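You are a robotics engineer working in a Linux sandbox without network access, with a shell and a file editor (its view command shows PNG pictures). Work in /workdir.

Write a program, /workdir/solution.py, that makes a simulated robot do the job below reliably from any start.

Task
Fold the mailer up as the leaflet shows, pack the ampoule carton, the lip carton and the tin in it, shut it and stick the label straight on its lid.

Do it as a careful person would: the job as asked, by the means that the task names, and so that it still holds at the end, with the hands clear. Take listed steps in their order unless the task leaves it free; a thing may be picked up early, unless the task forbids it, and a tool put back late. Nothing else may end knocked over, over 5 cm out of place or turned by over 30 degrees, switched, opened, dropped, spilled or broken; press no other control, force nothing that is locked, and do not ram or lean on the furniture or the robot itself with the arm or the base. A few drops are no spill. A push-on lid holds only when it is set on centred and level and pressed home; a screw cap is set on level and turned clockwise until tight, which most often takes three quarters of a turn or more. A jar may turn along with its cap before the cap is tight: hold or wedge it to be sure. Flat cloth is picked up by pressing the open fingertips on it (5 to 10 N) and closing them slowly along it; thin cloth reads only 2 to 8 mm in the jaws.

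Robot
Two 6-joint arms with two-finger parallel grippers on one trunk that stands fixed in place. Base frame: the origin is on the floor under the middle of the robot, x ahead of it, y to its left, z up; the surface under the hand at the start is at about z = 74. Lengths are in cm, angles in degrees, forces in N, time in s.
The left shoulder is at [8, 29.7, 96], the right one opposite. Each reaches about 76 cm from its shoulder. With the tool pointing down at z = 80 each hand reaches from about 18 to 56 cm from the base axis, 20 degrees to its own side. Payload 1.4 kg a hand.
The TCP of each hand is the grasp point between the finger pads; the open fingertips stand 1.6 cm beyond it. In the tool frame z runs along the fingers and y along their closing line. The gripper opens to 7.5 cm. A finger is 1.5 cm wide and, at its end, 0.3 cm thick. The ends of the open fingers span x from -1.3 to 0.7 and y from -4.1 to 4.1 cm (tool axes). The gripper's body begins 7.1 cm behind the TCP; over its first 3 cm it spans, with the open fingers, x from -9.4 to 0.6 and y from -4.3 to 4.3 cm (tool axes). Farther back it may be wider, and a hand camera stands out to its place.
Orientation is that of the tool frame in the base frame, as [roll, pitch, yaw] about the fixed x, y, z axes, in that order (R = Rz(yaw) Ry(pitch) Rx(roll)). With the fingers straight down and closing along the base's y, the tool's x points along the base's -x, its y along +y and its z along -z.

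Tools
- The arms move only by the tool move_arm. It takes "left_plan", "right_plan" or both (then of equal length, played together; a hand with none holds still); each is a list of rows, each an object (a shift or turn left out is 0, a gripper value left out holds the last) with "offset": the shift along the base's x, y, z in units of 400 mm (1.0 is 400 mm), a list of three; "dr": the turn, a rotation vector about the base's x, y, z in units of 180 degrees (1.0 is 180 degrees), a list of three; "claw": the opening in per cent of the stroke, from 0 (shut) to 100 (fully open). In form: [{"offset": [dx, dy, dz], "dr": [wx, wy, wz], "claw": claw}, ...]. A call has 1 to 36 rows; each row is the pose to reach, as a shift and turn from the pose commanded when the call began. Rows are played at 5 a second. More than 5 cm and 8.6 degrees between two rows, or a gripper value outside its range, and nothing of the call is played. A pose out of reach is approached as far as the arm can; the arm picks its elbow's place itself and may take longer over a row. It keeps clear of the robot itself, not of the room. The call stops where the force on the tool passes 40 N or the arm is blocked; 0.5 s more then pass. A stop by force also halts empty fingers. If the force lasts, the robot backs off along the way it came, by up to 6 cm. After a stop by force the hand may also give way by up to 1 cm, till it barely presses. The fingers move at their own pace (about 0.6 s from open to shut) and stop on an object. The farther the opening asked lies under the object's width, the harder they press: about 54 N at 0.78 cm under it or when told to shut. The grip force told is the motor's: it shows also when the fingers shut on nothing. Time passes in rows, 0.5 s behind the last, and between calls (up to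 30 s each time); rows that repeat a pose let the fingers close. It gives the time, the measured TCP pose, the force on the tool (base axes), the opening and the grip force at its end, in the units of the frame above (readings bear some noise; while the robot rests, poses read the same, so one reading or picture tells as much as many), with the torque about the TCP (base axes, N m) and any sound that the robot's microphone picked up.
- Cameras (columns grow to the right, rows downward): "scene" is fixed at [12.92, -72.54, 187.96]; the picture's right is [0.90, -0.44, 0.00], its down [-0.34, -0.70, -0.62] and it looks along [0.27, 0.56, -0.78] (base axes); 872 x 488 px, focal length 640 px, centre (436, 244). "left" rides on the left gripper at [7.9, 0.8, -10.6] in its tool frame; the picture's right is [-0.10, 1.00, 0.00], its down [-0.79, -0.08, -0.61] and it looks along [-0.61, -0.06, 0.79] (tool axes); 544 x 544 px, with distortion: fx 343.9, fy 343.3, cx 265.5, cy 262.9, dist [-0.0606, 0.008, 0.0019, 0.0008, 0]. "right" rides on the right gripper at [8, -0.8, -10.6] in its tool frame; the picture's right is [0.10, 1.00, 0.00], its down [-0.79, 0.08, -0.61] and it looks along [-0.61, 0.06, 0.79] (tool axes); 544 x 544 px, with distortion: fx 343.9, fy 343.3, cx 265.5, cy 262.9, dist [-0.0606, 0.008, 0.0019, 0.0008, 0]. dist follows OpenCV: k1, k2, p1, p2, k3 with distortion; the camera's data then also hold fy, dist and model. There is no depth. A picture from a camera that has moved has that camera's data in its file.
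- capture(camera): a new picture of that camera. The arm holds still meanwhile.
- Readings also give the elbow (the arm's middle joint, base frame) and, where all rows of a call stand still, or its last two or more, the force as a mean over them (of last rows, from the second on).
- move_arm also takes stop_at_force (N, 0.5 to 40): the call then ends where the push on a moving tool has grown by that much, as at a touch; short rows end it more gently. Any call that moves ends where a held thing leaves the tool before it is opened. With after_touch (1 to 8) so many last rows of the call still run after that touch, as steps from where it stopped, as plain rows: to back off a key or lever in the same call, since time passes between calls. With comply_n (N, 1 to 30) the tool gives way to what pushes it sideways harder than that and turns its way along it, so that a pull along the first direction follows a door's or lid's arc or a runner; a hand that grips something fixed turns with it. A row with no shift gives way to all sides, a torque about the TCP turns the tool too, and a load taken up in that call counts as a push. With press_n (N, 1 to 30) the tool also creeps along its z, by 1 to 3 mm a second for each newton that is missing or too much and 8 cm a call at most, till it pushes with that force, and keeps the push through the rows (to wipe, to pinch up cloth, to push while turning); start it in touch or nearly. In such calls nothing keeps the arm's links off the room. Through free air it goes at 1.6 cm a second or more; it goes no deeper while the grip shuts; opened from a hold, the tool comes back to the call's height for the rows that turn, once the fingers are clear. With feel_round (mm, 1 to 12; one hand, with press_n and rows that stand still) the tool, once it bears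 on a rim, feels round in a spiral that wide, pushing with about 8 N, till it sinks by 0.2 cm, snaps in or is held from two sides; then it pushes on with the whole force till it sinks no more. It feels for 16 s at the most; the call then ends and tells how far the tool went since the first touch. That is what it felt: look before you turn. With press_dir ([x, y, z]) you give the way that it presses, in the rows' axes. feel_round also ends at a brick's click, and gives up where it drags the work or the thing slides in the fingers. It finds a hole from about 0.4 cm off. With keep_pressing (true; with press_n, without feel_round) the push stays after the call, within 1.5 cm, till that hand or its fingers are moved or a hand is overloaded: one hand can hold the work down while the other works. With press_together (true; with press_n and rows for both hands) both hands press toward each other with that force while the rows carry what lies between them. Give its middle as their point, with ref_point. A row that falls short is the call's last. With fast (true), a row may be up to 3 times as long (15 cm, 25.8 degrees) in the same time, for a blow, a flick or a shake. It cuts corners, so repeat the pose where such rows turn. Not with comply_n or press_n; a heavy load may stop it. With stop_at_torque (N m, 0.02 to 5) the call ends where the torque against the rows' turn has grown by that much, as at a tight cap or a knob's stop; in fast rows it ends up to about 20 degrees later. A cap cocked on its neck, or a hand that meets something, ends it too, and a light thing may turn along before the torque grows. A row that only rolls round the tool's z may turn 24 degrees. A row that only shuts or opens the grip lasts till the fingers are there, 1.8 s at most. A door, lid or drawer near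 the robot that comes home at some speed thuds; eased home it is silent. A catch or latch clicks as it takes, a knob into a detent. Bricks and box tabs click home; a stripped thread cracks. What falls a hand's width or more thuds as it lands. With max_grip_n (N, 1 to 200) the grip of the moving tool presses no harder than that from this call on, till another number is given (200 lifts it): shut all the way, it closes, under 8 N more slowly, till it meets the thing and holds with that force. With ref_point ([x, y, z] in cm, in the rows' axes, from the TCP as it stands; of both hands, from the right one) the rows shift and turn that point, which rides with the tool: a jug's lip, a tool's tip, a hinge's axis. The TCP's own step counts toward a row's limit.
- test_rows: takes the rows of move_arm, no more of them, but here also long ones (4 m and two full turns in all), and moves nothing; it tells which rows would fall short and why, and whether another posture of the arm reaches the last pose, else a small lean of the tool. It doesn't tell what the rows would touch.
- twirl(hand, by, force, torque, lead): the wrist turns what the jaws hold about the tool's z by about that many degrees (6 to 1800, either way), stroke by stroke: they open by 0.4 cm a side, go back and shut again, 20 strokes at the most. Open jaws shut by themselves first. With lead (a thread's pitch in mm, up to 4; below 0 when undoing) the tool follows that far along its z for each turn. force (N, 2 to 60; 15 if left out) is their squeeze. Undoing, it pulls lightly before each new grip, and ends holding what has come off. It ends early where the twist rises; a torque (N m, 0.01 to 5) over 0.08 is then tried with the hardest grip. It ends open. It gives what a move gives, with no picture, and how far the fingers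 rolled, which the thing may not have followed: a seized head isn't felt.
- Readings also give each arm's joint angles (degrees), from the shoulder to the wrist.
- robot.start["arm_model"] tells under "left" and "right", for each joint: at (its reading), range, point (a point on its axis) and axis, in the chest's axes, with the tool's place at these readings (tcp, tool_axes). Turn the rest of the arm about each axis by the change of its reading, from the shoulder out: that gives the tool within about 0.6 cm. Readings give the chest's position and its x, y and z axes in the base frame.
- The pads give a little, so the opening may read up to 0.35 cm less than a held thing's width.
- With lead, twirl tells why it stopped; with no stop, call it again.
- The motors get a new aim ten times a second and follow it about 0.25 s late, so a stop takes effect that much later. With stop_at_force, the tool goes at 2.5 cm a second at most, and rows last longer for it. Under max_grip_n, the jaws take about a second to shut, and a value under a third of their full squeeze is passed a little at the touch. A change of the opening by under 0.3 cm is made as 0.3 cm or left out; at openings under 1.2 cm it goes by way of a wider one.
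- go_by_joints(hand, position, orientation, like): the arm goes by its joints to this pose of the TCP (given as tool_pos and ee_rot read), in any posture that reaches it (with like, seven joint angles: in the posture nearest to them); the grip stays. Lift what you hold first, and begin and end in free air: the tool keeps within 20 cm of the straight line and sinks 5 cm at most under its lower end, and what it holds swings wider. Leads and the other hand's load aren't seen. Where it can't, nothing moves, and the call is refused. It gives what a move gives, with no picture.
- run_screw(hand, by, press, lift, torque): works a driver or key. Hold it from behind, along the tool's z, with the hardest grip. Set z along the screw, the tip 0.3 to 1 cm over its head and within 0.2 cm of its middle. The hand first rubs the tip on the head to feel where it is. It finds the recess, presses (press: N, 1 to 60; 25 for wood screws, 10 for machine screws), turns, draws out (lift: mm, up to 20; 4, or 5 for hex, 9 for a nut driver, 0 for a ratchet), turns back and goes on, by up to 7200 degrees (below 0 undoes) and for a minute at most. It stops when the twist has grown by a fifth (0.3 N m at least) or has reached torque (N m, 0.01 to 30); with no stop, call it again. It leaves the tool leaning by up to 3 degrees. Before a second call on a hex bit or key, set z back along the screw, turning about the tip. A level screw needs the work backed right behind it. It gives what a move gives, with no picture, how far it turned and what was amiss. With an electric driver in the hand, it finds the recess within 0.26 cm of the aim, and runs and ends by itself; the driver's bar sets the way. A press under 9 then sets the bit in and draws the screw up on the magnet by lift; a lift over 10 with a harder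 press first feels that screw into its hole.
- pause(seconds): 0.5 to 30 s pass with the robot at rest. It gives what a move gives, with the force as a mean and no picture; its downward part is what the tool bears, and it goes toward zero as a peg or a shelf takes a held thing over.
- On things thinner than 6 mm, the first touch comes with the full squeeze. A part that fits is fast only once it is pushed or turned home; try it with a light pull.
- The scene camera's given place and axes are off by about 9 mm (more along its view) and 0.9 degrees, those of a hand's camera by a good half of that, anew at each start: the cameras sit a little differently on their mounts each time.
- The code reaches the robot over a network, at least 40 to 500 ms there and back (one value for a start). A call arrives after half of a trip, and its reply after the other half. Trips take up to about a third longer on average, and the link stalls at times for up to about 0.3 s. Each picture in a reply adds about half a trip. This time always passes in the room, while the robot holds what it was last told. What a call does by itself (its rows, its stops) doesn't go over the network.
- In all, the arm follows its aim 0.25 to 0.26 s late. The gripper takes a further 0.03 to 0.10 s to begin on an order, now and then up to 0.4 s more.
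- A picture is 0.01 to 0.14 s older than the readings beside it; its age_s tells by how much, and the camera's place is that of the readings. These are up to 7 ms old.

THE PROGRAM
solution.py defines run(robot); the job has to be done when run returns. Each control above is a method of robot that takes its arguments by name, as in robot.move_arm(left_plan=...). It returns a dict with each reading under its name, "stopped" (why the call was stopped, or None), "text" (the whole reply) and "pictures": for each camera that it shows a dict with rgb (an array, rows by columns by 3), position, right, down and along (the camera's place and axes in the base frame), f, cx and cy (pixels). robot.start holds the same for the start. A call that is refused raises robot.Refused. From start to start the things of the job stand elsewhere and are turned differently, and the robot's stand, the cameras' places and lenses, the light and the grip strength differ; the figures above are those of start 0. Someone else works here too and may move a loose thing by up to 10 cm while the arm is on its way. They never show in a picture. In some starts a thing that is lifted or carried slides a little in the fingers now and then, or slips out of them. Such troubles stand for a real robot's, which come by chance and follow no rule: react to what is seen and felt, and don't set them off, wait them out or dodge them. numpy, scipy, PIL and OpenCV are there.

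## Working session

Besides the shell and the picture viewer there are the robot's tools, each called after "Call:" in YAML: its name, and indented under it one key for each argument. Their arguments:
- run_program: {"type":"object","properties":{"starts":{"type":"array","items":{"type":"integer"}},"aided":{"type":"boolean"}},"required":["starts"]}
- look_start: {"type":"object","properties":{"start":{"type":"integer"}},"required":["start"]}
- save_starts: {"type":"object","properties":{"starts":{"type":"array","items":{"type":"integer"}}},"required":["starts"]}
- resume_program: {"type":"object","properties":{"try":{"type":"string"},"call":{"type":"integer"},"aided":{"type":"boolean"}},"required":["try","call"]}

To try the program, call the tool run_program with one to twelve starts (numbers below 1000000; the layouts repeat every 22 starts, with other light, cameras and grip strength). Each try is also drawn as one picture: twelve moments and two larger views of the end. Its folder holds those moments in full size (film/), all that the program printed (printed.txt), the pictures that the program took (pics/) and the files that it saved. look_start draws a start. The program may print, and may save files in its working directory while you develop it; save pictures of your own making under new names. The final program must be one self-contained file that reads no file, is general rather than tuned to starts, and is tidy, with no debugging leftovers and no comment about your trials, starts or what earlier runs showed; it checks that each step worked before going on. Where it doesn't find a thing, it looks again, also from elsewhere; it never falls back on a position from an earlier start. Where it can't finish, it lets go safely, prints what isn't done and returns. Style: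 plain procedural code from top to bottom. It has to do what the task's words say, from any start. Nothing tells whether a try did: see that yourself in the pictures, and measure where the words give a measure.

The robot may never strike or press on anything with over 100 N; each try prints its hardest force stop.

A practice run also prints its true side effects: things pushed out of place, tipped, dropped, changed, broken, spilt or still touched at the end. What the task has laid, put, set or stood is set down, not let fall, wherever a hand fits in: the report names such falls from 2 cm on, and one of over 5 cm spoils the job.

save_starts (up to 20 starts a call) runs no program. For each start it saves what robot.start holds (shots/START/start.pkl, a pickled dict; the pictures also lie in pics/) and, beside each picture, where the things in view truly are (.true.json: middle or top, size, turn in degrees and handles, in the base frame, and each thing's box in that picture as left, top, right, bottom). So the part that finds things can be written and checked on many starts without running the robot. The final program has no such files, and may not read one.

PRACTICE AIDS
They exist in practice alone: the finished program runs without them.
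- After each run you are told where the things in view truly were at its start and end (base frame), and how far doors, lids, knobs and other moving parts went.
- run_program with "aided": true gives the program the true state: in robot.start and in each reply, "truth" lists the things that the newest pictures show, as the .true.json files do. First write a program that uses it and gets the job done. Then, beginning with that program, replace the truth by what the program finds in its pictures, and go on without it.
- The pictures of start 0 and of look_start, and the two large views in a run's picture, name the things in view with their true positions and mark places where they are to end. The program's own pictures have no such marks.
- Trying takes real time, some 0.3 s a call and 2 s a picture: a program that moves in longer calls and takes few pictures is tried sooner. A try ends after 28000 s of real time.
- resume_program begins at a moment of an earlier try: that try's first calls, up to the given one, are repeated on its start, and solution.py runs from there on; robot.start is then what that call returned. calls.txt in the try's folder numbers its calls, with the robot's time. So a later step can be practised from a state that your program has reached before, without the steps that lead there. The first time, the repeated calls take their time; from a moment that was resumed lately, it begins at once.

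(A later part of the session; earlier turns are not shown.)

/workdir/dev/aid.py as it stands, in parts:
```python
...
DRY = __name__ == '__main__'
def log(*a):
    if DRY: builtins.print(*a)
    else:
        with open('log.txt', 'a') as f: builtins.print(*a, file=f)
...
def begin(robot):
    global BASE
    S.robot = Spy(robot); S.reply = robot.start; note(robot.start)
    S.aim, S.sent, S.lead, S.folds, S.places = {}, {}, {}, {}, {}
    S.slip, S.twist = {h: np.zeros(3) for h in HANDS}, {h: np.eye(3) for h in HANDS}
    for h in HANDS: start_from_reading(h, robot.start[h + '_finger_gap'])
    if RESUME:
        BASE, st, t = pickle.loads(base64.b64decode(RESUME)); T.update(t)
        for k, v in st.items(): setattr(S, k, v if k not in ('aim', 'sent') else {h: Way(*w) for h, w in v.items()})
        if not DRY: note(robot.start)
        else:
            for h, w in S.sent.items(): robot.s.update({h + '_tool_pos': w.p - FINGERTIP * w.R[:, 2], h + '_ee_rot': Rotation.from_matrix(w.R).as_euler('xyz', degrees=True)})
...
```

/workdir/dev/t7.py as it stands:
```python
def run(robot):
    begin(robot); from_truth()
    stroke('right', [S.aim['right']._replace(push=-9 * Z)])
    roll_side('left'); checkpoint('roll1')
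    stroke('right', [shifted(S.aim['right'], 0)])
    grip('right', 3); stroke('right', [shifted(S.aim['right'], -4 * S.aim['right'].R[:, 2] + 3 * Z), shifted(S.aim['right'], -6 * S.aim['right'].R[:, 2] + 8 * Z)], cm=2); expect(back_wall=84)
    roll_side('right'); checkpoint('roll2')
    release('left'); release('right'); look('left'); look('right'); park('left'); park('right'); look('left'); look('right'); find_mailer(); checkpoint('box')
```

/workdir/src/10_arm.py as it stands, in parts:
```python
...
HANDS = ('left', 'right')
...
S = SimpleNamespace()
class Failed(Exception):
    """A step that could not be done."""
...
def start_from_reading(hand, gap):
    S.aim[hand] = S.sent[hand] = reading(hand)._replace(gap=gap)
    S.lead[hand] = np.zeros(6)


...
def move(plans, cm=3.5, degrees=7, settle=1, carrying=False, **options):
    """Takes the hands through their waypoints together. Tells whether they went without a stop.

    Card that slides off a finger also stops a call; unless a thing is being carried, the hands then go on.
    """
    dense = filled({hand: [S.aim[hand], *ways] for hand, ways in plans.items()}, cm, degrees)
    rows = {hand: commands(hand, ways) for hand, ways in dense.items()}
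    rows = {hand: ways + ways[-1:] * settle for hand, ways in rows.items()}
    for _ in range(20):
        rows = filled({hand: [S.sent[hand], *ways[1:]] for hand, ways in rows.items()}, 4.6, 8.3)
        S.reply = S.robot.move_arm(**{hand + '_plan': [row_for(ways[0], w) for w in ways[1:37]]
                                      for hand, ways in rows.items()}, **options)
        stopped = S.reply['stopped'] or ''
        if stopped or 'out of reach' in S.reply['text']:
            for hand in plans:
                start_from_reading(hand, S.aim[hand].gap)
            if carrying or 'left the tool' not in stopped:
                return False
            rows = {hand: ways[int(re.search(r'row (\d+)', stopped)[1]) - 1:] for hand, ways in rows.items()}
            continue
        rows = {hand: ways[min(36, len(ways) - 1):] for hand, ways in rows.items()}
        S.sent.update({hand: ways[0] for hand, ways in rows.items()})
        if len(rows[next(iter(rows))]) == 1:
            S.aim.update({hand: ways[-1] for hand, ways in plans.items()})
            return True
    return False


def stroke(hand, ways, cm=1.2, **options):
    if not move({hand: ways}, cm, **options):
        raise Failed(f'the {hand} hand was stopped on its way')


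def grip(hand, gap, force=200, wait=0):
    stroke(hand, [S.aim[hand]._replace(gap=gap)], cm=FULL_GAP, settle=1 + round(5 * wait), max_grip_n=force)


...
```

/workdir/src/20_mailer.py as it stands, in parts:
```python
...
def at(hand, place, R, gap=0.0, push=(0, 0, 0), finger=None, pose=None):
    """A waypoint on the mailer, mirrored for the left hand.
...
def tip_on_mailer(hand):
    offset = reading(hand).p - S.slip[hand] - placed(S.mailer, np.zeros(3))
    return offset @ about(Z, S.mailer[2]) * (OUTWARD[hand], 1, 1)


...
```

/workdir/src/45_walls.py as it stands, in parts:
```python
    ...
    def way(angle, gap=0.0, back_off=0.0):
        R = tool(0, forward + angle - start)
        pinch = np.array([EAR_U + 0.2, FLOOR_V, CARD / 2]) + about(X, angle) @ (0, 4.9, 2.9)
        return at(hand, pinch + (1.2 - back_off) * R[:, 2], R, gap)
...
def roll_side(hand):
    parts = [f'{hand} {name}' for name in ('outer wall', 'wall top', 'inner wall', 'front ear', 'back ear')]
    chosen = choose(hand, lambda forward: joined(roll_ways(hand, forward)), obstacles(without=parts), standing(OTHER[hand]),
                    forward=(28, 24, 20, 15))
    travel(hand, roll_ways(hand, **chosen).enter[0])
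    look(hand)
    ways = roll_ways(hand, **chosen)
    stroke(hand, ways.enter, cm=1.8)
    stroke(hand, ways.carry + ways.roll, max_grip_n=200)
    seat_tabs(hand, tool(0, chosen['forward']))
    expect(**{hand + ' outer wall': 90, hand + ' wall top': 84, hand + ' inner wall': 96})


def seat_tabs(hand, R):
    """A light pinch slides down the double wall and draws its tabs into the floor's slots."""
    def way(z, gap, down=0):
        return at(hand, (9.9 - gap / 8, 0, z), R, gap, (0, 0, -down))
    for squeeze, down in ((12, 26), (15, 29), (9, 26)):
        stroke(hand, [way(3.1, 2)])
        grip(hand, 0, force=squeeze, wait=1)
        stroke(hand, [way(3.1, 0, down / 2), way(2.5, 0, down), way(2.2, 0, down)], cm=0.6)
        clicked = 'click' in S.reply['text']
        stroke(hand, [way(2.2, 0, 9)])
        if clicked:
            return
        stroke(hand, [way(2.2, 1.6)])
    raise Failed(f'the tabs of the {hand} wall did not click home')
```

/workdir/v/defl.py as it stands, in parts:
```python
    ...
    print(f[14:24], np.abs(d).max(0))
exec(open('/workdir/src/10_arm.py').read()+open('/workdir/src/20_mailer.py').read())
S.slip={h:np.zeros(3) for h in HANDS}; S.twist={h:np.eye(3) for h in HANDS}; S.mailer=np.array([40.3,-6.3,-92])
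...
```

```bash
cd /workdir && dev/lg
```

```text
runs/048_start1
#241 run r tip 9.6 3.8 4.5 err -0.4 -0.5 -0.2 F 0 -2 10 g0.22 | 37.9,-7.0,-92 t0 bw:86 fw:86 lbe:96 lfe:92 rbe:89 rfe:92 rwT:9
  choose roll_side l {'forward': 24} cost 4.5 margin 31 q3 107 strain 0 room 0.4 (0.0s) cloud 0.4 ball 44 row 2/20 at [-29.  -1.   2.] table 4.2 beam 6.0 arm 7.8
#243 cap l 37.9,-7.0,-92 t0 bw:86 fw:86 liw:10 rbe:89 rfe:92 riw:13 rwT:9
#244 roll_side l tip 22.4 -1.0 0.6 err 0.1 -0.3 -0.4 F 2 1 2 g0.0 | 37.9,-7.0,-92 t0 bw:86 liw:13 lwT:15 rbe:89 rfe:92 riw:13 rwT:9
#245 roll_side l tip 8.9 -0.2 3.7 err -0.5 0.5 1.1 F 4 -2 8 g1.96 | 37.9,-7.1,-91 t0 lbe:91 lfe:90 liw:69 low:90 lwT:94 rbe:89 rfe:92 rwT:9
   TEXT stopped in row 2 (left hand): the held thing left the tool; the commanded p [] [-0.7, 0.0, -0.5] [0.4, 0.6, 1.3]
#247 seat_tabs l tip 9.2 0.2 3.6 err -0.4 0.2 0.5 F -2 -1 2 g1.98 | 38.1,-7.1,-91 t1 lbe:89 lfe:89 liw:76 low:89 lwT:89 rbe:90 rfe:92 rwT:9
#248 seat_tabs l tip 9.2 0.2 3.6 err -0.4 0.2 0.5 F -3 3 2 g1.88 | 38.0,-7.1,-91 t1 lbe:89 lfe:89 liw:79 low:89 lwT:87 rbe:90 rfe:92 rwT:9
#249 seat_tabs l tip 9.5 -0.7 1.5 err -0.4 -0.7 -0.7 F -1 -0 26 g2.08 | 38.0,-7.2,-92 t0 lbe:89 lfe:89 liw:79 low:89 lwT:87 rbe:89 rfe:92 rwT:9
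#250 seat_tabs l tip 9.2 0.2 2.4 err -0.7 0.2 0.2 F -1 -1 6 g2.04 | 38.0,-7.2,-92 t0 lbe:89 lfe:89 liw:81 low:89 lwT:86 rbe:89 rfe:92 rwT:9
#251 seat_tabs l tip 9.0 0.2 2.5 err -0.7 0.2 0.3 F 3 -2 0 g2.04 | 38.0,-7.2,-92 t0 lbe:89 lfe:89 liw:82 low:89 lwT:85 rbe:89 rfe:92 rwT:9
#252 seat_tabs l tip 9.2 0.3 3.0 err -0.4 0.3 -0.1 F 0 1 -3 g2.04 | 38.0,-7.1,-92 t0 lbe:89 lfe:89 liw:95 low:89 lwT:73 rbe:89 rfe:92 rwT:9
#253 seat_tabs l tip 9.4 0.3 3.0 err -0.3 0.3 -0.1 F -2 2 0 g1.46 | 38.1,-7.1,-92 t0 lbe:89 lfe:89 liw:99 low:89 lwT:74 rbe:89 rfe:92 rwT:9
#254 seat_tabs l tip 10.0 -1.5 0.1 err 0.1 -1.5 -2.1 F -3 2 24 g1.14 | 37.8,-7.0,-91 t0 lbe:90 lfe:90 liw:108 low:90 lwT:70 rbe:89 rfe:92 rwT:9
#255 seat_tabs l tip 9.9 -0.8 0.7 err 0.0 -0.8 -1.5 F -3 1 -2 g0.88 | 37.7,-6.9,-91 t0 lbe:90 lfe:90 liw:106 low:90 lwT:74 rbe:89 rfe:92 rwT:9
#256 seat_tabs l tip 9.6 0.2 2.2 err -0.1 0.2 -0.0 F -0 -0 -2 g1.58 | 37.8,-6.8,-91 t0 lbe:90 lfe:90 liw:104 low:90 lwT:75 rbe:89 rfe:92 rwT:9
#257 seat_tabs l tip 9.7 0.2 3.0 err 0.1 0.2 -0.1 F 1 1 -3 g1.98 | 37.8,-6.8,-91 t0 lbe:90 lfe:90 liw:104 low:90 lwT:76 rbe:89 rfe:92 rwT:9
#258 seat_tabs l tip 9.8 0.2 3.2 err 0.1 0.2 0.1 F 1 1 -0 g0.9 | 37.8,-6.9,-91 t0 lbe:90 lfe:90 liw:104 low:90 lwT:76 rbe:89 rfe:92 rwT:9
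   TEXT  ['heard: click, click'] [-0.4, -0.7, 27.2] [-0.4, 0.3, 1.0]
#259 seat_tabs l tip 10.3 -0.6 1.6 err 0.4 -0.6 -0.6 F -1 -0 27 g0.94 | 37.8,-6.9,-91 t0 lbe:90 lfe:90 liw:98 low:90 lwT:82 rbe:89 rfe:92 rwT:9
#260 seat_tabs l tip 9.9 0.2 2.3 err 0.0 0.2 0.1 F -1 -1 7 g0.9 | 37.8,-6.9,-91 t0 lbe:90 lfe:90 liw:98 low:90 lwT:82 rbe:89 rfe:92 rwT:9
== CHECKPOINT roll1 call 260 t=413.1
#261 run r tip 8.7 6.8 5.7 err -1.3 2.5 1.1 F 1 -3 -3 g0.22 | 39.7,-6.7,-86 t2 lbe:90 lfe:90 liw:98 low:90 lwT:82 rbe:94 rfe:92 rwT:9
#262 run r tip 7.5 8.6 8.1 err -2.6 4.3 3.5 F 2 -2 -3 g3.04 | 39.5,-6.5,-86 t0 bw:84 lbe:90 lfe:90 liw:98 low:90 lwT:82 rbe:94 rfe:92
#263 run r tip 7.6 4.1 21.1 err -2.6 4.9 5.4 F -1 1 -2 g3.04 | 39.2,-6.4,-87 t0 bw:86 fw:88 lbe:90 lfe:90 liw:98 low:90 lwT:82
#265 cap r 39.2,-6.4,-87 t0 bw:86 fw:88 lbe:90 lfe:90 liw:98 low:90 lwT:82 riw:13
#266 roll_side r tip 20.5 4.6 6.1 err -1.9 5.3 5.1 F 2 3 -2 g0.0 | 39.1,-6.4,-87 t0 lbe:90 lfe:90 liw:98 low:90 lwT:82 riw:13 rwT:9
#267 roll_side r tip 7.3 4.3 7.4 err -2.1 5.0 4.8 F 4 -4 0 g2.08 | 39.1,-6.4,-88 t0 bw:86 lbe:90 lfe:90 liw:98 low:90 lwT:82 l:-3 rbe:94 rfe:92
#268 seat_tabs r tip 7.5 4.7 7.6 err -2.2 4.7 4.5 F 0 -4 -0 g2.08 | 39.1,-6.4,-88 t0 bw:86 lbe:90 lfe:90 liw:98 low:90 lwT:82 l:-5 rbe:94 rfe:92
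#269 seat_tabs r tip 7.5 4.7 7.7 err -2.2 4.7 4.6 F -1 -4 -0 g0.0 | 39.1,-6.4,-88 t0 bw:85 lbe:90 lfe:90 liw:98 low:90 lwT:82 l:-5 rbe:94 rfe:92
#270 seat_tabs r tip 10.6 -4.1 2.7 err 0.7 -4.1 0.5 F -0 0 4 g0.0 | 38.8,-6.5,-89 t0 lbe:90 lfe:90 liw:98 low:90 lwT:82 rbe:90 rfe:2 riw:13 rwT:9
#271 seat_tabs r tip 9.5 0.3 4.4 err -0.4 0.3 2.2 F 1 -4 -1 g0.0 | 39.3,-6.6,-87 t1 lbe:90 lfe:90 liw:98 low:90 lwT:82 rbe:94 rfe:33 rwT:9
#272 seat_tabs r tip 7.9 5.0 7.3 err -1.8 5.0 5.1 F 1 1 -1 g1.56 | 39.3,-6.6,-87 t0 bw:85 lbe:90 lfe:90 liw:98 low:90 lwT:82 l:-4 rbe:126 rfe:33
#273 seat_tabs r tip 7.9 4.9 7.6 err -1.7 4.9 4.5 F 1 -1 -2 g1.96 | 39.3,-6.6,-87 t0 bw:85 lbe:90 lfe:90 liw:98 low:90 lwT:82 l:-4 rbe:116 rfe:33
#274 seat_tabs r tip 7.8 5.0 7.8 err -1.8 5.0 4.7 F 1 0 -3 g0.0 | 39.2,-6.6,-87 t0 bw:85 lbe:90 lfe:90 liw:98 low:90 lwT:82 l:-4 rbe:96 rfe:33
#275 seat_tabs r tip 10.9 -4.8 2.7 err 1.0 -4.8 0.5 F -1 2 5 g0.0 | 38.6,-6.7,-90 t0 lbe:90 lfe:90 liw:98 low:90 lwT:82 rbe:91 rfe:2 riw:13 rwT:9
#276 seat_tabs r tip 9.5 0.4 4.3 err -0.4 0.4 2.1 F 1 -7 -3 g0.0 | 39.4,-6.8,-86 t2 fw:88 lbe:90 lfe:90 liw:98 low:90 lwT:82 rbe:96 rfe:31 rwT:9
#277 seat_tabs r tip 7.8 4.2 6.5 err -1.9 4.2 4.3 F 3 -6 -1 g1.64 | 39.4,-6.9,-87 t1 bw:85 lbe:90 lfe:90 liw:98 low:90 lwT:82 rbe:130 rfe:32
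#278 seat_tabs r tip 7.8 4.5 7.3 err -1.8 4.5 4.2 F 0 -1 -3 g2.04 | 39.4,-6.9,-87 t1 bw:85 lbe:90 lfe:90 liw:98 low:90 lwT:82 l:-2 rbe:128 rfe:32
#279 seat_tabs r tip 7.8 4.8 7.7 err -1.8 4.8 4.6 F 0 -0 -3 g0.0 | 39.3,-6.8,-88 t1 bw:85 lbe:90 lfe:90 liw:98 low:90 lwT:82 l:-3 rbe:96 rfe:32
#280 seat_tabs r tip 10.7 -4.1 2.5 err 0.8 -4.1 0.3 F -2 2 3 g0.0 | 38.9,-6.7,-89 t0 lbe:90 lfe:90 liw:98 low:90 lwT:82 rbe:91 rfe:2 riw:13 rwT:9
#281 seat_tabs r tip 9.3 0.4 4.4 err -0.6 0.4 2.2 F 0 -2 -1 g0.0 | 39.4,-6.9,-87 t1 fw:88 lbe:90 lfe:90 liw:98 low:90 lwT:82 rbe:95 rfe:30 rwT:9
#282 seat_tabs r tip 7.6 5.1 7.2 err -2.1 5.1 5.0 F 2 -2 0 g1.64 | 39.4,-6.5,-88 t1 bw:85 lbe:90 lfe:90 liw:98 low:90 lwT:82 l:-5 rbe:84 rfe:30
    roll_side('right'); checkpoint('roll2')
    ~~~~~~~~~^^^^^^^^^
  File "solution.py", line 813, in roll_side
    seat_tabs(hand, tool(0, chosen['forward']))
    ~~~~~~~~~^^^^^^^^^^^^^^^^^^^^^^^^^^^^^^^^^^
  File "solution.py", line 830, in seat_tabs
    raise Failed(f'the tabs of the {hand} wall did not click home')
<run_path>.Failed: the tabs of the right wall did not click home
```

```bash
cd /workdir && grep -h -o "stopped in row.*" runs/*/log.txt runs/*/calls.txt runs/*/printed.txt 2>/dev/null | cut -c1-330 | sort | uniq | awk 'length>110' | head -8; sed -n 244,249p runs/048_start1/calls.txt | cut -c1-400
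```

```text
stopped in row 1 (left hand): the force on the tool passed its limit at 40 N (the readings are from after the stop); the commanded pose is now the measured one ['stopped in row 1 (left hand): the force on the tool passed its limit at 40 N (the readings are from after the stop); the commanded pose is now the measured one']
stopped in row 10 (left hand): the arm was blocked (hand on something outside); the commanded pose is now the measured one ['stopped in row 10 (left hand): the arm was blocked (hand on something outside); the commanded pose is now the measured one']
stopped in row 16 (right hand): the force on the tool passed its limit at 40 N (the readings are from after the stop); the commanded pose is now the measured one
stopped in row 16 (right hand): the force on the tool passed its limit at 40 N (the readings are from after the stop); the commanded pose is now the measured one']
stopped in row 2 (left hand): the held thing left the tool; the commanded p [] [-0.7, 0.0, -0.5] [0.4, 0.6, 1.3]
stopped in row 3 (left hand): the force on the tool passed its limit at 40 N (the readings are from after the stop); the commanded pose is now the measured one ['stopped in row 3 (left hand): the force on the tool passed its limit at 40 N (the readings are from after the stop); the commanded pose is now the measured one']
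stopped in row 3 (left hand): the held thing left the tool; the commanded pose is now the measured one ['stopped in row 3 (left hand): the held thing left the tool; the commanded pose is now the measured one']
stopped in row 4 (left hand): the force on the tool passed its limit at 40 N (the readings are from after the stop); the commanded pose is now the measured one ['stopped in row 4 (left hand): the force on the tool passed its limit at 40 N (the readings are from after the stop); the commanded pose is now the measured one']
244 379.1 s move_arm
245 385.6 s move_arm
246 387.9 s move_arm
247 388.7 s move_arm
248 390.8 s move_arm
249 393.1 s move_arm
```

```bash
cd /workdir && python3 - <<'E'
s=open('src/10_arm.py').read()
old=s[s.index("        if stopped or 'out of reach'"):s.index("        rows = {hand: ways[min(36")]
new='''        if stopped or 'out of reach' in S.reply['text']:
            held, aims = dict(S.sent), dict(S.aim)
            for hand in HANDS if stopped else plans:
                start_from_reading(hand, S.sent[hand].gap)
            if carrying or 'left the tool' not in stopped:
                return False
            S.aim.update(aims)
            rows = {hand: ways[int(re.search(r'row (\\d+)', stopped)[1]) - 1:] for hand, ways in rows.items()}
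            rows = {hand: rows.get(hand, [held[hand]] * len(rows[next(iter(rows))])) for hand in HANDS}
            continue
'''
s=s.replace(old,new)
open('src/10_arm.py','w').write(s)
s=open('src/45_walls.py').read()
i=s.index("    for squeeze, down in")
s=s[:i]+'''    for gap, down in ((0.55, 26), (0.65, 26), (0.45, 30)):
        stroke(hand, [way(3.1, gap)], settle=3)
        stroke(hand, [way(3.1, gap, down / 2), way(2.6, gap, down), way(2.3, gap, down)], cm=0.6)
        clicked = 'click' in S.reply['text'] or DRY
        log('grasp', S.reply[hand + '_grasp_force'])
        stroke(hand, [way(2.3, gap, 9)])
        if clicked:
            return
        stroke(hand, [way(2.3, 1.6), way(3.1, 1.6)])
    raise Failed(f'the tabs of the {hand} wall did not click home')
'''
s=s.replace("stroke(hand, ways.carry + ways.roll, max_grip_n=200)","stroke(hand, ways.carry + ways.roll)")
open('src/45_walls.py','w').write(s)
E
dev/mk dev/t7.py -r runs/044_start1/cp_back.pkl -d 1
```

```text
--- start 1
  choose roll_side l {'forward': 24} cost 4.5 margin 31 q3 107 strain 0 room 0.4 (0.0s) cloud 0.4 ball 44 row 2/20 at [-29.  -1.   2.] table 4.2 beam 6.0 arm 7.8
grasp 0.1
grasp 0.0
dry ok 56.2 s 31 calls 7 looks
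```

Call:
resume_program:
  try: "runs/044_start1"
  call: 240
  aided: true

```text
start 1: the program crashed; ended at 406 s after 17 calls; force stops 0; side effects: gift right back ear is still touched; picture: runs/049_start1/film.png
truly, at the start (base frame, cm): mailer middle [40.7, -3.7, 74.1], turned -99.0 degrees; ampoule carton middle [54.5, 28.5, 75.2], turned -88.0 degrees; mailer inside top [41.1, -3.8, 74.3], turned -99.0 degrees; lip carton middle [36.5, 28.5, 75.2], turned -88.0 degrees; tin middle [43.8, 28.5, 75.2], turned -90.0 degrees; label middle [47.0, -42.6, 81.5], turned -90.0 degrees; label feeder middle [51.3, -42.6, 77.7], turned -90.0 degrees; mailer right inner wall middle [37.5, -24.7, 74.1], turned to 0.0 degrees (shut 90.0, open 0.0); mailer right wall top middle [38.1, -21.0, 74.1], turned to 0.0 degrees (shut 90.0, open 0.0); goods tray middle [47.0, 28.5, 74.6], turned -90.0 degrees; mailer right outer wall middle [38.7, -17.3, 74.1], turned to -0.0 degrees (shut 90.0, open 0.0); mailer right front ear middle [30.0, -14.8, 74.1], turned to -0.0 degrees (shut 90.0, open 0.0); mailer right back ear middle [47.6, -17.4, 74.1], turned to 0.0 degrees (shut 90.0, open 0.0); mailer left inner wall middle [43.9, 17.2, 74.1], turned to 0.0 degrees (shut 90.0, open 0.0); mailer left front ear middle [33.8, 10.0, 74.1], turned to -0.0 degrees (shut 90.0, open 0.0); mailer left wall top middle [43.4, 13.6, 74.1], turned to 0.0 degrees (shut 90.0, open 0.0)
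truly, at the end (base frame, cm): mailer middle [38.0, -7.1, 74.2], turned -92.0 degrees; ampoule carton middle [54.5, 28.5, 75.2], turned -88.0 degrees; mailer inside top [38.4, -7.1, 74.3], turned -92.0 degrees; lip carton middle [36.5, 28.5, 75.2], turned -88.0 degrees; tin middle [43.8, 28.5, 75.2], turned -90.0 degrees; label middle [47.0, -42.6, 81.5], turned -90.0 degrees; mailer left inner wall middle [38.3, 2.4, 77.8], turned to 107.1 degrees (shut 90.0, open 0.0); mailer left outer wall middle [38.4, 3.3, 77.6], turned to 89.7 degrees (shut 90.0, open 0.0); mailer right back ear middle [41.0, -17.2, 77.6], turned to 88.6 degrees (shut 90.0, open 0.0); mailer left front ear middle [35.0, 3.1, 77.6], turned to 89.5 degrees (shut 90.0, open 0.0); mailer left wall top middle [38.4, 3.0, 81.1], turned to 69.5 degrees (shut 90.0, open 0.0); mailer left back ear middle [41.7, 2.8, 77.6], turned to 89.5 degrees (shut 90.0, open 0.0); mailer right front ear middle [34.3, -16.8, 77.6], turned to 92.2 degrees (shut 90.0, open 0.0); mailer right outer wall middle [37.6, -20.8, 74.2], turned to 0.3 degrees (shut 90.0, open 0.0); mailer right lid wing middle [44.0, -19.0, 86.4], turned to 0.3 degrees (shut 90.0, open 0.0); mailer right wall top middle [37.5, -24.5, 74.2], turned to 9.3 degrees (shut 90.0, open 0.0)
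truly, parts that move: mailer right inner wall turns from 90 (shut) to 0 (open) degrees: 0 at the start, 0 to 13.2 on the way, 13.2 at the end; mailer right wall top turns from 90 (shut) to 0 (open) degrees: 0 at the start, 0 to 9.3 on the way, 9.3 at the end; mailer right outer wall turns from 90 (shut) to 0 (open) degrees: -0 at the start, -0 to 0.3 on the way, 0.3 at the end; mailer right front ear turns from 90 (shut) to 0 (open) degrees: -0 at the start, -0 to 92.2 on the way, 92.2 at the end; mailer right back ear turns from 90 (shut) to 0 (open) degrees: 0 at the start, 0 to 89.2 on the way, 88.6 at the end; mailer left inner wall turns from 90 (shut) to 0 (open) degrees: 0 at the start, 0 to 110.7 on the way, 107.1 at the end; mailer left front ear turns from 90 (shut) to 0 (open) degrees: -0 at the start, -0 to 91.9 on the way, 89.5 at the end; mailer left wall top turns from 90 (shut) to 0 (open) degrees: 0 at the start, 0 to 93.6 on the way, 69.5 at the end
Traceback (most recent call last):
  File "solution.py", line 956, in run
    roll_side('left'); checkpoint('roll1')
    ~~~~~~~~~^^^^^^^^
  File "solution.py", line 816, in roll_side
    seat_tabs(hand, tool(0, chosen['forward']))
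    ~~~~~~~~~^^^^^^^^^^^^^^^^^^^^^^^^^^^^^^^^^^
  File "solution.py", line 833, in seat_tabs
    raise Failed(f'the tabs of the {hand} wall did not click home')
<run_path>.Failed: the tabs of the left wall did not click home
```

```bash
cd /workdir && dev/lg
```

```text
runs/049_start1
#241 run r tip 9.6 3.8 4.5 err -0.4 -0.5 -0.2 F 0 -2 10 g0.22 | 37.9,-7.0,-92 t0 bw:86 fw:86 lbe:96 lfe:92 rbe:89 rfe:92 rwT:9
  choose roll_side l {'forward': 24} cost 4.5 margin 31 q3 107 strain 0 room 0.4 (0.0s) cloud 0.4 ball 44 row 2/20 at [-29.  -1.   2.] table 4.2 beam 6.0 arm 7.8
#243 cap l 37.9,-7.0,-92 t0 bw:86 fw:86 liw:10 rbe:89 rfe:92 riw:13 rwT:9
#244 roll_side l tip 22.4 -1.0 0.6 err 0.1 -0.3 -0.4 F 2 1 2 g0.0 | 37.9,-7.0,-92 t0 bw:86 liw:13 lwT:15 rbe:89 rfe:92 riw:13 rwT:9
#245 roll_side l tip 8.9 -0.2 3.7 err -0.5 0.5 1.1 F 4 -2 8 g1.96 | 37.9,-7.1,-91 t0 lbe:91 lfe:90 liw:69 low:90 lwT:94 rbe:89 rfe:92 rwT:9
#246 seat_tabs l tip 9.3 0.2 3.8 err -0.5 0.2 0.7 F 4 -5 2 g1.6 | 38.0,-7.1,-92 t0 lbe:91 lfe:90 liw:87 low:90 lwT:81 rbe:89 rfe:92 rwT:9
#247 seat_tabs l tip 9.7 -0.6 2.8 err -0.1 -0.6 0.5 F 1 -1 34 g1.46 | 38.0,-7.1,-92 t0 lbe:91 lfe:90 liw:94 low:90 lwT:76 rbe:89 rfe:92 rwT:9
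grasp 53.1
#248 seat_tabs l tip 9.4 0.1 3.6 err -0.4 0.1 1.3 F 1 -2 13 g1.4 | 38.0,-7.1,-92 t0 lbe:91 lfe:90 liw:96 low:90 lwT:74 rbe:89 rfe:92 rwT:9
#249 seat_tabs l tip 9.4 0.4 3.8 err -0.3 0.4 0.7 F 1 -2 -0 g1.64 | 38.0,-7.1,-92 t0 lbe:89 lfe:89 liw:92 low:89 lwT:78 rbe:89 rfe:92 rwT:9
#250 seat_tabs l tip 9.6 0.5 3.8 err -0.2 0.5 0.7 F -1 2 0 g0.88 | 38.0,-7.1,-92 t0 lbe:90 lfe:90 liw:111 low:90 lwT:69 rbe:89 rfe:92 rwT:9
#251 seat_tabs l tip 10.0 -0.3 2.8 err 0.2 -0.3 0.5 F 1 -1 33 g0.86 | 38.0,-7.1,-92 t0 lbe:90 lfe:90 liw:110 low:90 lwT:70 rbe:89 rfe:92 rwT:9
grasp 33.4
#252 seat_tabs l tip 9.7 0.4 3.6 err -0.1 0.4 1.3 F 1 -3 13 g0.86 | 38.0,-7.1,-92 t0 lbe:90 lfe:90 liw:110 low:90 lwT:71 rbe:89 rfe:92 rwT:9
#253 seat_tabs l tip 9.8 0.2 3.0 err 0.1 0.2 -0.1 F -1 1 -2 g1.64 | 38.0,-7.1,-92 t0 lbe:90 lfe:90 liw:109 low:90 lwT:69 rbe:89 rfe:92 rwT:9
#254 seat_tabs l tip 9.7 0.3 3.0 err -0.1 0.3 -0.1 F -4 4 0 g0.86 | 38.0,-7.1,-92 t0 lbe:90 lfe:90 liw:110 low:90 lwT:70 rbe:89 rfe:92 rwT:9
#255 seat_tabs l tip 10.1 -0.7 1.9 err 0.3 -0.7 -0.4 F -1 0 32 g0.86 | 38.0,-7.1,-92 t0 lbe:90 lfe:90 liw:110 low:90 lwT:70 rbe:89 rfe:92 rwT:9
grasp 35.5
#256 seat_tabs l tip 9.7 0.1 2.8 err -0.2 0.1 0.5 F 1 -1 7 g0.86 | 38.0,-7.1,-92 t0 lbe:90 lfe:90 liw:110 low:90 lwT:70 rbe:89 rfe:92 rwT:9
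#257 seat_tabs l tip 9.8 0.0 3.0 err 0.1 0.0 -0.1 F -1 -0 -4 g1.66 | 38.0,-7.1,-92 t0 lbe:90 lfe:90 liw:107 low:90 lwT:70 rbe:89 rfe:92 rwT:9
    roll_side('left'); checkpoint('roll1')
    ~~~~~~~~~^^^^^^^^
  File "solution.py", line 816, in roll_side
    seat_tabs(hand, tool(0, chosen['forward']))
    ~~~~~~~~~^^^^^^^^^^^^^^^^^^^^^^^^^^^^^^^^^^
  File "solution.py", line 833, in seat_tabs
    raise Failed(f'the tabs of the {hand} wall did not click home')
<run_path>.Failed: the tabs of the left wall did not click home
```

```bash
cd /workdir && python3 - <<'E'
s=open('src/45_walls.py').read()
i=s.index("def seat_tabs")
s=s[:i]+'''def seat_tabs(hand, R):
    """A firm pinch brings the tabs over the floor's slots; a light one slides down the wall and draws them in."""
    def way(z, gap, down=0):
        return at(hand, (9.95 - gap / 8, 0, z), R, gap, (0, 0, -down))
    for squeeze, down in ((12, 26), (9, 26), (15, 30)):
        stroke(hand, [way(1.3, 2.4, 5)])
        grip(hand, 0)
        stroke(hand, [way(1.3, 1.4), way(3.1, 1.4)])
        grip(hand, 0, force=squeeze, wait=1)
        stroke(hand, [way(3.1, 0, down / 2), way(2.6, 0, down), way(2.3, 0, down)], cm=0.6)
        clicked = 'click' in S.reply['text'] or DRY
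        log('grasp', S.reply[hand + '_grasp_force'])
        stroke(hand, [way(2.3, 0, 9)], max_grip_n=200)
        if clicked:
            return
    raise Failed(f'the tabs of the {hand} wall did not click home')
'''
open('src/45_walls.py','w').write(s)
E
dev/mk dev/t7.py -r runs/044_start1/cp_back.pkl -d 1
```

```text
--- start 1
  choose roll_side l {'forward': 24} cost 4.5 margin 31 q3 107 strain 0 room 0.4 (0.0s) cloud 0.4 ball 44 row 2/20 at [-29.  -1.   2.] table 4.2 beam 6.0 arm 7.8
grasp 0.1
grasp 0.0
dry ok 65.8 s 37 calls 7 looks
```

Call:
resume_program:
  try: "runs/044_start1"
  call: 240
  aided: true

```text
start 1: the program crashed; ended at 404 s after 16 calls; force stops 1, the hardest at 40 N; side effects: gift right back ear is still touched; gift left side is still touched; gift left inner is still touched; picture: runs/050_start1/film.png
truly, at the start (base frame, cm): mailer middle [40.7, -3.7, 74.1], turned -99.0 degrees; ampoule carton middle [54.5, 28.5, 75.2], turned -88.0 degrees; mailer inside top [41.1, -3.8, 74.3], turned -99.0 degrees; lip carton middle [36.5, 28.5, 75.2], turned -88.0 degrees; tin middle [43.8, 28.5, 75.2], turned -90.0 degrees; label middle [47.0, -42.6, 81.5], turned -90.0 degrees; label feeder middle [51.3, -42.6, 77.7], turned -90.0 degrees; mailer right inner wall middle [37.5, -24.7, 74.1], turned to 0.0 degrees (shut 90.0, open 0.0); mailer right wall top middle [38.1, -21.0, 74.1], turned to 0.0 degrees (shut 90.0, open 0.0); goods tray middle [47.0, 28.5, 74.6], turned -90.0 degrees; mailer right outer wall middle [38.7, -17.3, 74.1], turned to -0.0 degrees (shut 90.0, open 0.0); mailer right front ear middle [30.0, -14.8, 74.1], turned to -0.0 degrees (shut 90.0, open 0.0); mailer right back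 ear middle [47.6, -17.4, 74.1], turned to 0.0 degrees (shut 90.0, open 0.0); mailer left inner wall middle [43.9, 17.2, 74.1], turned to 0.0 degrees (shut 90.0, open 0.0); mailer left front ear middle [33.8, 10.0, 74.1], turned to -0.0 degrees (shut 90.0, open 0.0); mailer left wall top middle [43.4, 13.6, 74.1], turned to 0.0 degrees (shut 90.0, open 0.0)
truly, at the end (base frame, cm): mailer middle [38.0, -7.1, 74.2], turned -91.0 degrees; ampoule carton middle [54.5, 28.5, 75.2], turned -88.0 degrees; mailer inside top [38.4, -7.1, 74.4], turned -91.0 degrees; lip carton middle [36.5, 28.5, 75.2], turned -88.0 degrees; tin middle [43.8, 28.5, 75.2], turned -90.0 degrees; label middle [47.0, -42.6, 81.5], turned -90.0 degrees; mailer left outer wall middle [38.2, 3.2, 77.6], turned to 89.6 degrees (shut 90.0, open 0.0); mailer left inner wall middle [38.2, 2.6, 77.7], turned to 95.2 degrees (shut 90.0, open 0.0); mailer right back ear middle [41.2, -17.2, 77.7], turned to 89.4 degrees (shut 90.0, open 0.0); mailer left front ear middle [34.9, 3.0, 77.6], turned to 89.5 degrees (shut 90.0, open 0.0); mailer left back ear middle [41.6, 2.8, 77.6], turned to 89.5 degrees (shut 90.0, open 0.0); mailer left wall top middle [38.2, 2.9, 81.0], turned to 85.2 degrees (shut 90.0, open 0.0); mailer right front ear middle [34.5, -16.9, 77.6], turned to 92.0 degrees (shut 90.0, open 0.0); mailer right outer wall middle [37.8, -20.9, 74.3], turned to 0.3 degrees (shut 90.0, open 0.0); mailer right lid wing middle [44.2, -18.9, 86.5], turned to 0.3 degrees (shut 90.0, open 0.0); mailer right wall top middle [37.7, -24.6, 74.3], turned to 9.3 degrees (shut 90.0, open 0.0)
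truly, parts that move: mailer right inner wall turns from 90 (shut) to 0 (open) degrees: 0 at the start, 0 to 13.2 on the way, 13.2 at the end; mailer right wall top turns from 90 (shut) to 0 (open) degrees: 0 at the start, 0 to 9.3 on the way, 9.3 at the end; mailer right outer wall turns from 90 (shut) to 0 (open) degrees: -0 at the start, -0 to 0.4 on the way, 0.3 at the end; mailer right front ear turns from 90 (shut) to 0 (open) degrees: -0 at the start, -0 to 92.2 on the way, 92 at the end; mailer right back ear turns from 90 (shut) to 0 (open) degrees: 0 at the start, 0 to 89.8 on the way, 89.4 at the end; mailer left inner wall turns from 90 (shut) to 0 (open) degrees: 0 at the start, 0 to 111.2 on the way, 95.2 at the end; mailer left front ear turns from 90 (shut) to 0 (open) degrees: -0 at the start, -0 to 92 on the way, 89.5 at the end; mailer left wall top turns from 90 (shut) to 0 (open) degrees: 0 at the start, 0 to 97.7 on the way, 85.2 at the end
Traceback (most recent call last):
  File "solution.py", line 958, in run
    roll_side('left'); checkpoint('roll1')
    ~~~~~~~~~^^^^^^^^
  File "solution.py", line 816, in roll_side
    seat_tabs(hand, tool(0, chosen['forward']))
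    ~~~~~~~~~^^^^^^^^^^^^^^^^^^^^^^^^^^^^^^^^^^
  File "solution.py", line 829, in seat_tabs
    stroke(hand, [way(3.1, 0, down / 2), way(2.6, 0, down), way(2.3, 0, down)], cm=0.6)
    ~~~~~~^^^^^^^^^^^^^^^^^^^^^^^^^^^^^^^^^^^^^^^^^^^^^^^^^^^^^^^^^^^^^^^^^^^^^^^^^^^^^
  File "solution.py", line 908, in stroke
    return _stroke(hand, ways, *a, **k)
  File "solution.py", line 248, in stroke
    raise Failed(f'the {hand} hand was stopped on its way')
<run_path>.Failed: the left hand was stopped on its way
```

```bash
cd /workdir && dev/lg
```

```text
runs/050_start1
#241 run r tip 9.6 3.8 4.5 err -0.4 -0.5 -0.1 F 1 -2 12 g0.22 | 37.9,-7.0,-92 t0 bw:86 fw:86 lbe:96 lfe:92 rbe:89 rfe:92 rwT:9
  choose roll_side l {'forward': 24} cost 4.5 margin 31 q3 107 strain 0 room 0.4 (0.0s) cloud 0.4 ball 44 row 2/20 at [-29.  -1.   2.] table 4.2 beam 6.0 arm 7.8
#243 cap l 37.9,-7.0,-92 t0 bw:86 fw:86 liw:10 rbe:89 rfe:92 riw:13 rwT:9
#244 roll_side l tip 22.8 -0.8 0.6 err 0.5 -0.1 -0.4 F 5 0 4 g0.0 | 37.9,-7.1,-91 t0 bw:86 liw:11 lwT:12 rbe:89 rfe:92 riw:13 rwT:9
#245 roll_side l tip 8.9 -0.2 4.0 err -0.5 0.5 1.4 F 6 -6 8 g2.0 | 37.8,-7.2,-91 t0 lbe:92 lfe:92 liw:63 low:90 lwT:97 rbe:90 rfe:92 rwT:9
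#246 seat_tabs l tip 8.9 0.1 2.5 err -0.7 0.1 1.2 F -1 -2 13 g2.44 | 37.8,-7.2,-91 t0 lbe:89 lfe:89 liw:64 low:89 lwT:98 rbe:90 rfe:92 rwT:9
#247 seat_tabs l tip 9.5 0.1 2.2 err -0.1 0.1 0.9 F 1 -3 12 g0.86 | 37.8,-7.2,-91 t0 lbe:90 lfe:90 liw:111 low:90 lwT:69 rbe:90 rfe:92 rwT:9
#248 seat_tabs l tip 9.5 0.4 3.1 err -0.3 0.4 -0.0 F -0 1 -3 g1.36 | 37.9,-7.2,-91 t0 lbe:90 lfe:90 liw:105 low:90 lwT:70 rbe:90 rfe:92 rwT:9
#249 seat_tabs l tip 9.6 0.3 3.2 err -0.2 0.3 0.1 F -2 0 -0 g0.88 | 37.9,-7.2,-91 t0 lbe:90 lfe:90 liw:110 low:90 lwT:70 rbe:90 rfe:92 rwT:9
#250 seat_tabs l tip 10.0 -0.6 2.0 err 0.0 -0.6 -0.3 F -4 1 29 g0.86 | 37.8,-7.2,-91 t0 lbe:90 lfe:90 liw:109 low:90 lwT:71 rbe:90 rfe:92 rwT:9
grasp 32.0
#251 seat_tabs l tip 9.6 0.1 2.9 err -0.4 0.1 0.6 F 1 -1 10 g0.86 | 37.8,-7.2,-91 t0 lbe:90 lfe:90 liw:109 low:90 lwT:71 rbe:90 rfe:92 rwT:9
#252 seat_tabs l tip 9.9 -0.5 0.6 err 0.2 -0.5 -0.7 F 2 -1 5 g2.44 | 37.8,-7.2,-91 t0 lbe:90 lfe:90 liw:107 low:90 lwT:70 rbe:90 rfe:92 rwT:9
#253 seat_tabs l tip 9.5 -0.3 0.7 err -0.2 -0.3 -0.6 F 0 -0 4 g0.84 | 37.9,-7.2,-91 t0 lbe:90 lfe:90 liw:111 low:90 lwT:69 rbe:90 rfe:92 rwT:9
#254 seat_tabs l tip 9.6 -0.0 3.2 err -0.2 -0.0 0.1 F 0 1 -2 g1.44 | 38.0,-7.2,-92 t0 lbe:90 lfe:90 liw:107 low:90 lwT:70 rbe:89 rfe:92 rwT:9
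#255 seat_tabs l tip 9.6 -0.0 3.2 err -0.1 -0.0 0.1 F -0 0 -0 g0.9 | 38.0,-7.2,-92 t0 lbe:90 lfe:90 liw:111 low:90 lwT:69 rbe:89 rfe:92 rwT:9
   TEXT stopped in row 7 (left hand): the force on the tool passed its limit at 40  ['heard: click, click'] [0.5, -1.3, 0.7] [-0.7, 0.6, 1.9]
#256 seat_tabs l tip 9.6 -0.5 1.2 err -0.4 -0.5 -1.1 F -1 1 1 g0.92 | 38.1,-7.1,-91 t0 lbe:90 lfe:90 liw:95 low:90 lwT:85 rbe:90 rfe:92 rwT:9
  File "solution.py", line 829, in seat_tabs
    stroke(hand, [way(3.1, 0, down / 2), way(2.6, 0, down), way(2.3, 0, down)], cm=0.6)
    ~~~~~~^^^^^^^^^^^^^^^^^^^^^^^^^^^^^^^^^^^^^^^^^^^^^^^^^^^^^^^^^^^^^^^^^^^^^^^^^^^^^
  File "solution.py", line 908, in stroke
    return _stroke(hand, ways, *a, **k)
  File "solution.py", line 248, in stroke
    raise Failed(f'the {hand} hand was stopped on its way')
<run_path>.Failed: the left hand was stopped on its way
```

```bash
cd /workdir && python3 - <<'E'
s=open('src/45_walls.py').read()
i=s.index("    for squeeze, down in")
s=s[:i]+'''    clicks = S.clicks
    for squeeze in (9, 7, 12, 9):
        stroke(hand, [way(1.3, 2.4, 5)])
        grip(hand, 0)
        stroke(hand, [way(1.3, 1.5), way(3.3, 1.5)])
        grip(hand, 0, force=squeeze, wait=1)
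        log('grasp', S.reply[hand + '_grasp_force'])
        for down in range(13, 32, 3):
            stroke(hand, [way(3.3, 0, down)])
            if S.clicks >= clicks + 2 or tip_on_mailer(hand)[2] < 1.7:
                break
        stroke(hand, [way(tip_on_mailer(hand)[2] + 0.3, 0, 9)], max_grip_n=200)
        if S.clicks > clicks or DRY:
            return
    raise Failed(f'the tabs of the {hand} wall did not click home')
'''
open('src/45_walls.py','w').write(s)
s=open('src/10_arm.py').read()
s=s.replace("""        stopped = S.reply['stopped'] or ''
""","""        stopped = S.reply['stopped'] or ''
        S.clicks += S.reply['text'].count('click')
""")
open('src/10_arm.py','w').write(s)
s=open('dev/aid.py').read()
s=s.replace("S.aim, S.sent, S.lead, S.folds, S.places = {}, {}, {}, {}, {}","S.aim, S.sent, S.lead, S.folds, S.places = {}, {}, {}, {}, {}; S.clicks = 0")
open('dev/aid.py','w').write(s)
E
dev/mk dev/t7.py -r runs/044_start1/cp_back.pkl -d 1
```

```text
--- start 1
  choose roll_side l {'forward': 24} cost 4.5 margin 31 q3 107 strain 0 room 0.4 (0.0s) cloud 0.4 ball 44 row 2/20 at [-29.  -1.   2.] table 4.2 beam 6.0 arm 7.8
grasp 0.1
grasp 0.0
dry ok 79.6 s 49 calls 7 looks
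```

Call:
resume_program:
  try: "runs/044_start1"
  call: 240
  aided: true

```text
start 1: the program crashed; ended at 419 s after 22 calls; force stops 1, the hardest at 40 N; side effects: gift right inner is still touched; gift left side is still touched; gift left inner is still touched; picture: runs/051_start1/film.png
truly, at the start (base frame, cm): mailer middle [40.7, -3.7, 74.1], turned -99.0 degrees; ampoule carton middle [54.5, 28.5, 75.2], turned -88.0 degrees; mailer inside top [41.1, -3.8, 74.3], turned -99.0 degrees; lip carton middle [36.5, 28.5, 75.2], turned -88.0 degrees; tin middle [43.8, 28.5, 75.2], turned -90.0 degrees; label middle [47.0, -42.6, 81.5], turned -90.0 degrees; label feeder middle [51.3, -42.6, 77.7], turned -90.0 degrees; mailer right inner wall middle [37.5, -24.7, 74.1], turned to 0.0 degrees (shut 90.0, open 0.0); mailer right wall top middle [38.1, -21.0, 74.1], turned to 0.0 degrees (shut 90.0, open 0.0); goods tray middle [47.0, 28.5, 74.6], turned -90.0 degrees; mailer right outer wall middle [38.7, -17.3, 74.1], turned to -0.0 degrees (shut 90.0, open 0.0); mailer right front ear middle [30.0, -14.8, 74.1], turned to -0.0 degrees (shut 90.0, open 0.0); mailer right back ear middle [47.6, -17.4, 74.1], turned to 0.0 degrees (shut 90.0, open 0.0); mailer left inner wall middle [43.9, 17.2, 74.1], turned to 0.0 degrees (shut 90.0, open 0.0); mailer left front ear middle [33.8, 10.0, 74.1], turned to -0.0 degrees (shut 90.0, open 0.0); mailer left wall top middle [43.4, 13.6, 74.1], turned to 0.0 degrees (shut 90.0, open 0.0)
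truly, at the end (base frame, cm): mailer middle [38.2, -7.0, 74.2], turned -91.0 degrees; ampoule carton middle [54.5, 28.5, 75.2], turned -88.0 degrees; mailer inside top [38.6, -7.0, 74.3], turned -91.0 degrees; lip carton middle [36.5, 28.5, 75.2], turned -88.0 degrees; tin middle [43.8, 28.5, 75.2], turned -90.0 degrees; label middle [47.0, -42.6, 81.5], turned -90.0 degrees; mailer left outer wall middle [38.4, 3.4, 77.6], turned to 89.7 degrees (shut 90.0, open 0.0); mailer left inner wall middle [38.4, 2.7, 77.7], turned to 98.1 degrees (shut 90.0, open 0.0); mailer right inner wall middle [38.0, -15.6, 77.9], turned to 74.7 degrees (shut 90.0, open 0.0); mailer right outer wall middle [38.0, -17.4, 77.6], turned to 88.9 degrees (shut 90.0, open 0.0); mailer left front ear middle [35.1, 3.1, 77.5], turned to 89.5 degrees (shut 90.0, open 0.0); mailer right front ear middle [34.7, -16.9, 77.5], turned to 89.4 degrees (shut 90.0, open 0.0); mailer left wall top middle [38.4, 3.0, 81.0], turned to 82.3 degrees (shut 90.0, open 0.0); mailer left back ear middle [41.7, 3.0, 77.5], turned to 89.5 degrees (shut 90.0, open 0.0); mailer right back ear middle [41.3, -17.0, 77.5], turned to 89.4 degrees (shut 90.0, open 0.0); mailer right wall top middle [38.0, -17.1, 81.0], turned to 86.7 degrees (shut 90.0, open 0.0)
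truly, parts that move: mailer right inner wall turns from 90 (shut) to 0 (open) degrees: 0 at the start, 0 to 74.7 on the way, 74.7 at the end; mailer right wall top turns from 90 (shut) to 0 (open) degrees: 0 at the start, 0 to 98.5 on the way, 86.7 at the end; mailer right outer wall turns from 90 (shut) to 0 (open) degrees: -0 at the start, -0 to 90 on the way, 88.9 at the end; mailer right front ear turns from 90 (shut) to 0 (open) degrees: -0 at the start, -0 to 92.2 on the way, 89.4 at the end; mailer right back ear turns from 90 (shut) to 0 (open) degrees: 0 at the start, 0 to 90.5 on the way, 89.4 at the end; mailer left inner wall turns from 90 (shut) to 0 (open) degrees: 0 at the start, 0 to 109.8 on the way, 98.1 at the end; mailer left front ear turns from 90 (shut) to 0 (open) degrees: -0 at the start, -0 to 91.9 on the way, 89.5 at the end; mailer left wall top turns from 90 (shut) to 0 (open) degrees: 0 at the start, 0 to 95.2 on the way, 82.3 at the end
Traceback (most recent call last):
  File "solution.py", line 965, in run
    roll_side('right'); checkpoint('roll2')
    ~~~~~~~~~^^^^^^^^^
  File "solution.py", line 817, in roll_side
    seat_tabs(hand, tool(0, chosen['forward']))
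    ~~~~~~~~~^^^^^^^^^^^^^^^^^^^^^^^^^^^^^^^^^^
  File "solution.py", line 827, in seat_tabs
    stroke(hand, [way(1.3, 2.4, 5)])
    ~~~~~~^^^^^^^^^^^^^^^^^^^^^^^^^^
  File "solution.py", line 912, in stroke
    return _stroke(hand, ways, *a, **k)
  File "solution.py", line 249, in stroke
    raise Failed(f'the {hand} hand was stopped on its way')
<run_path>.Failed: the right hand was stopped on its way
```

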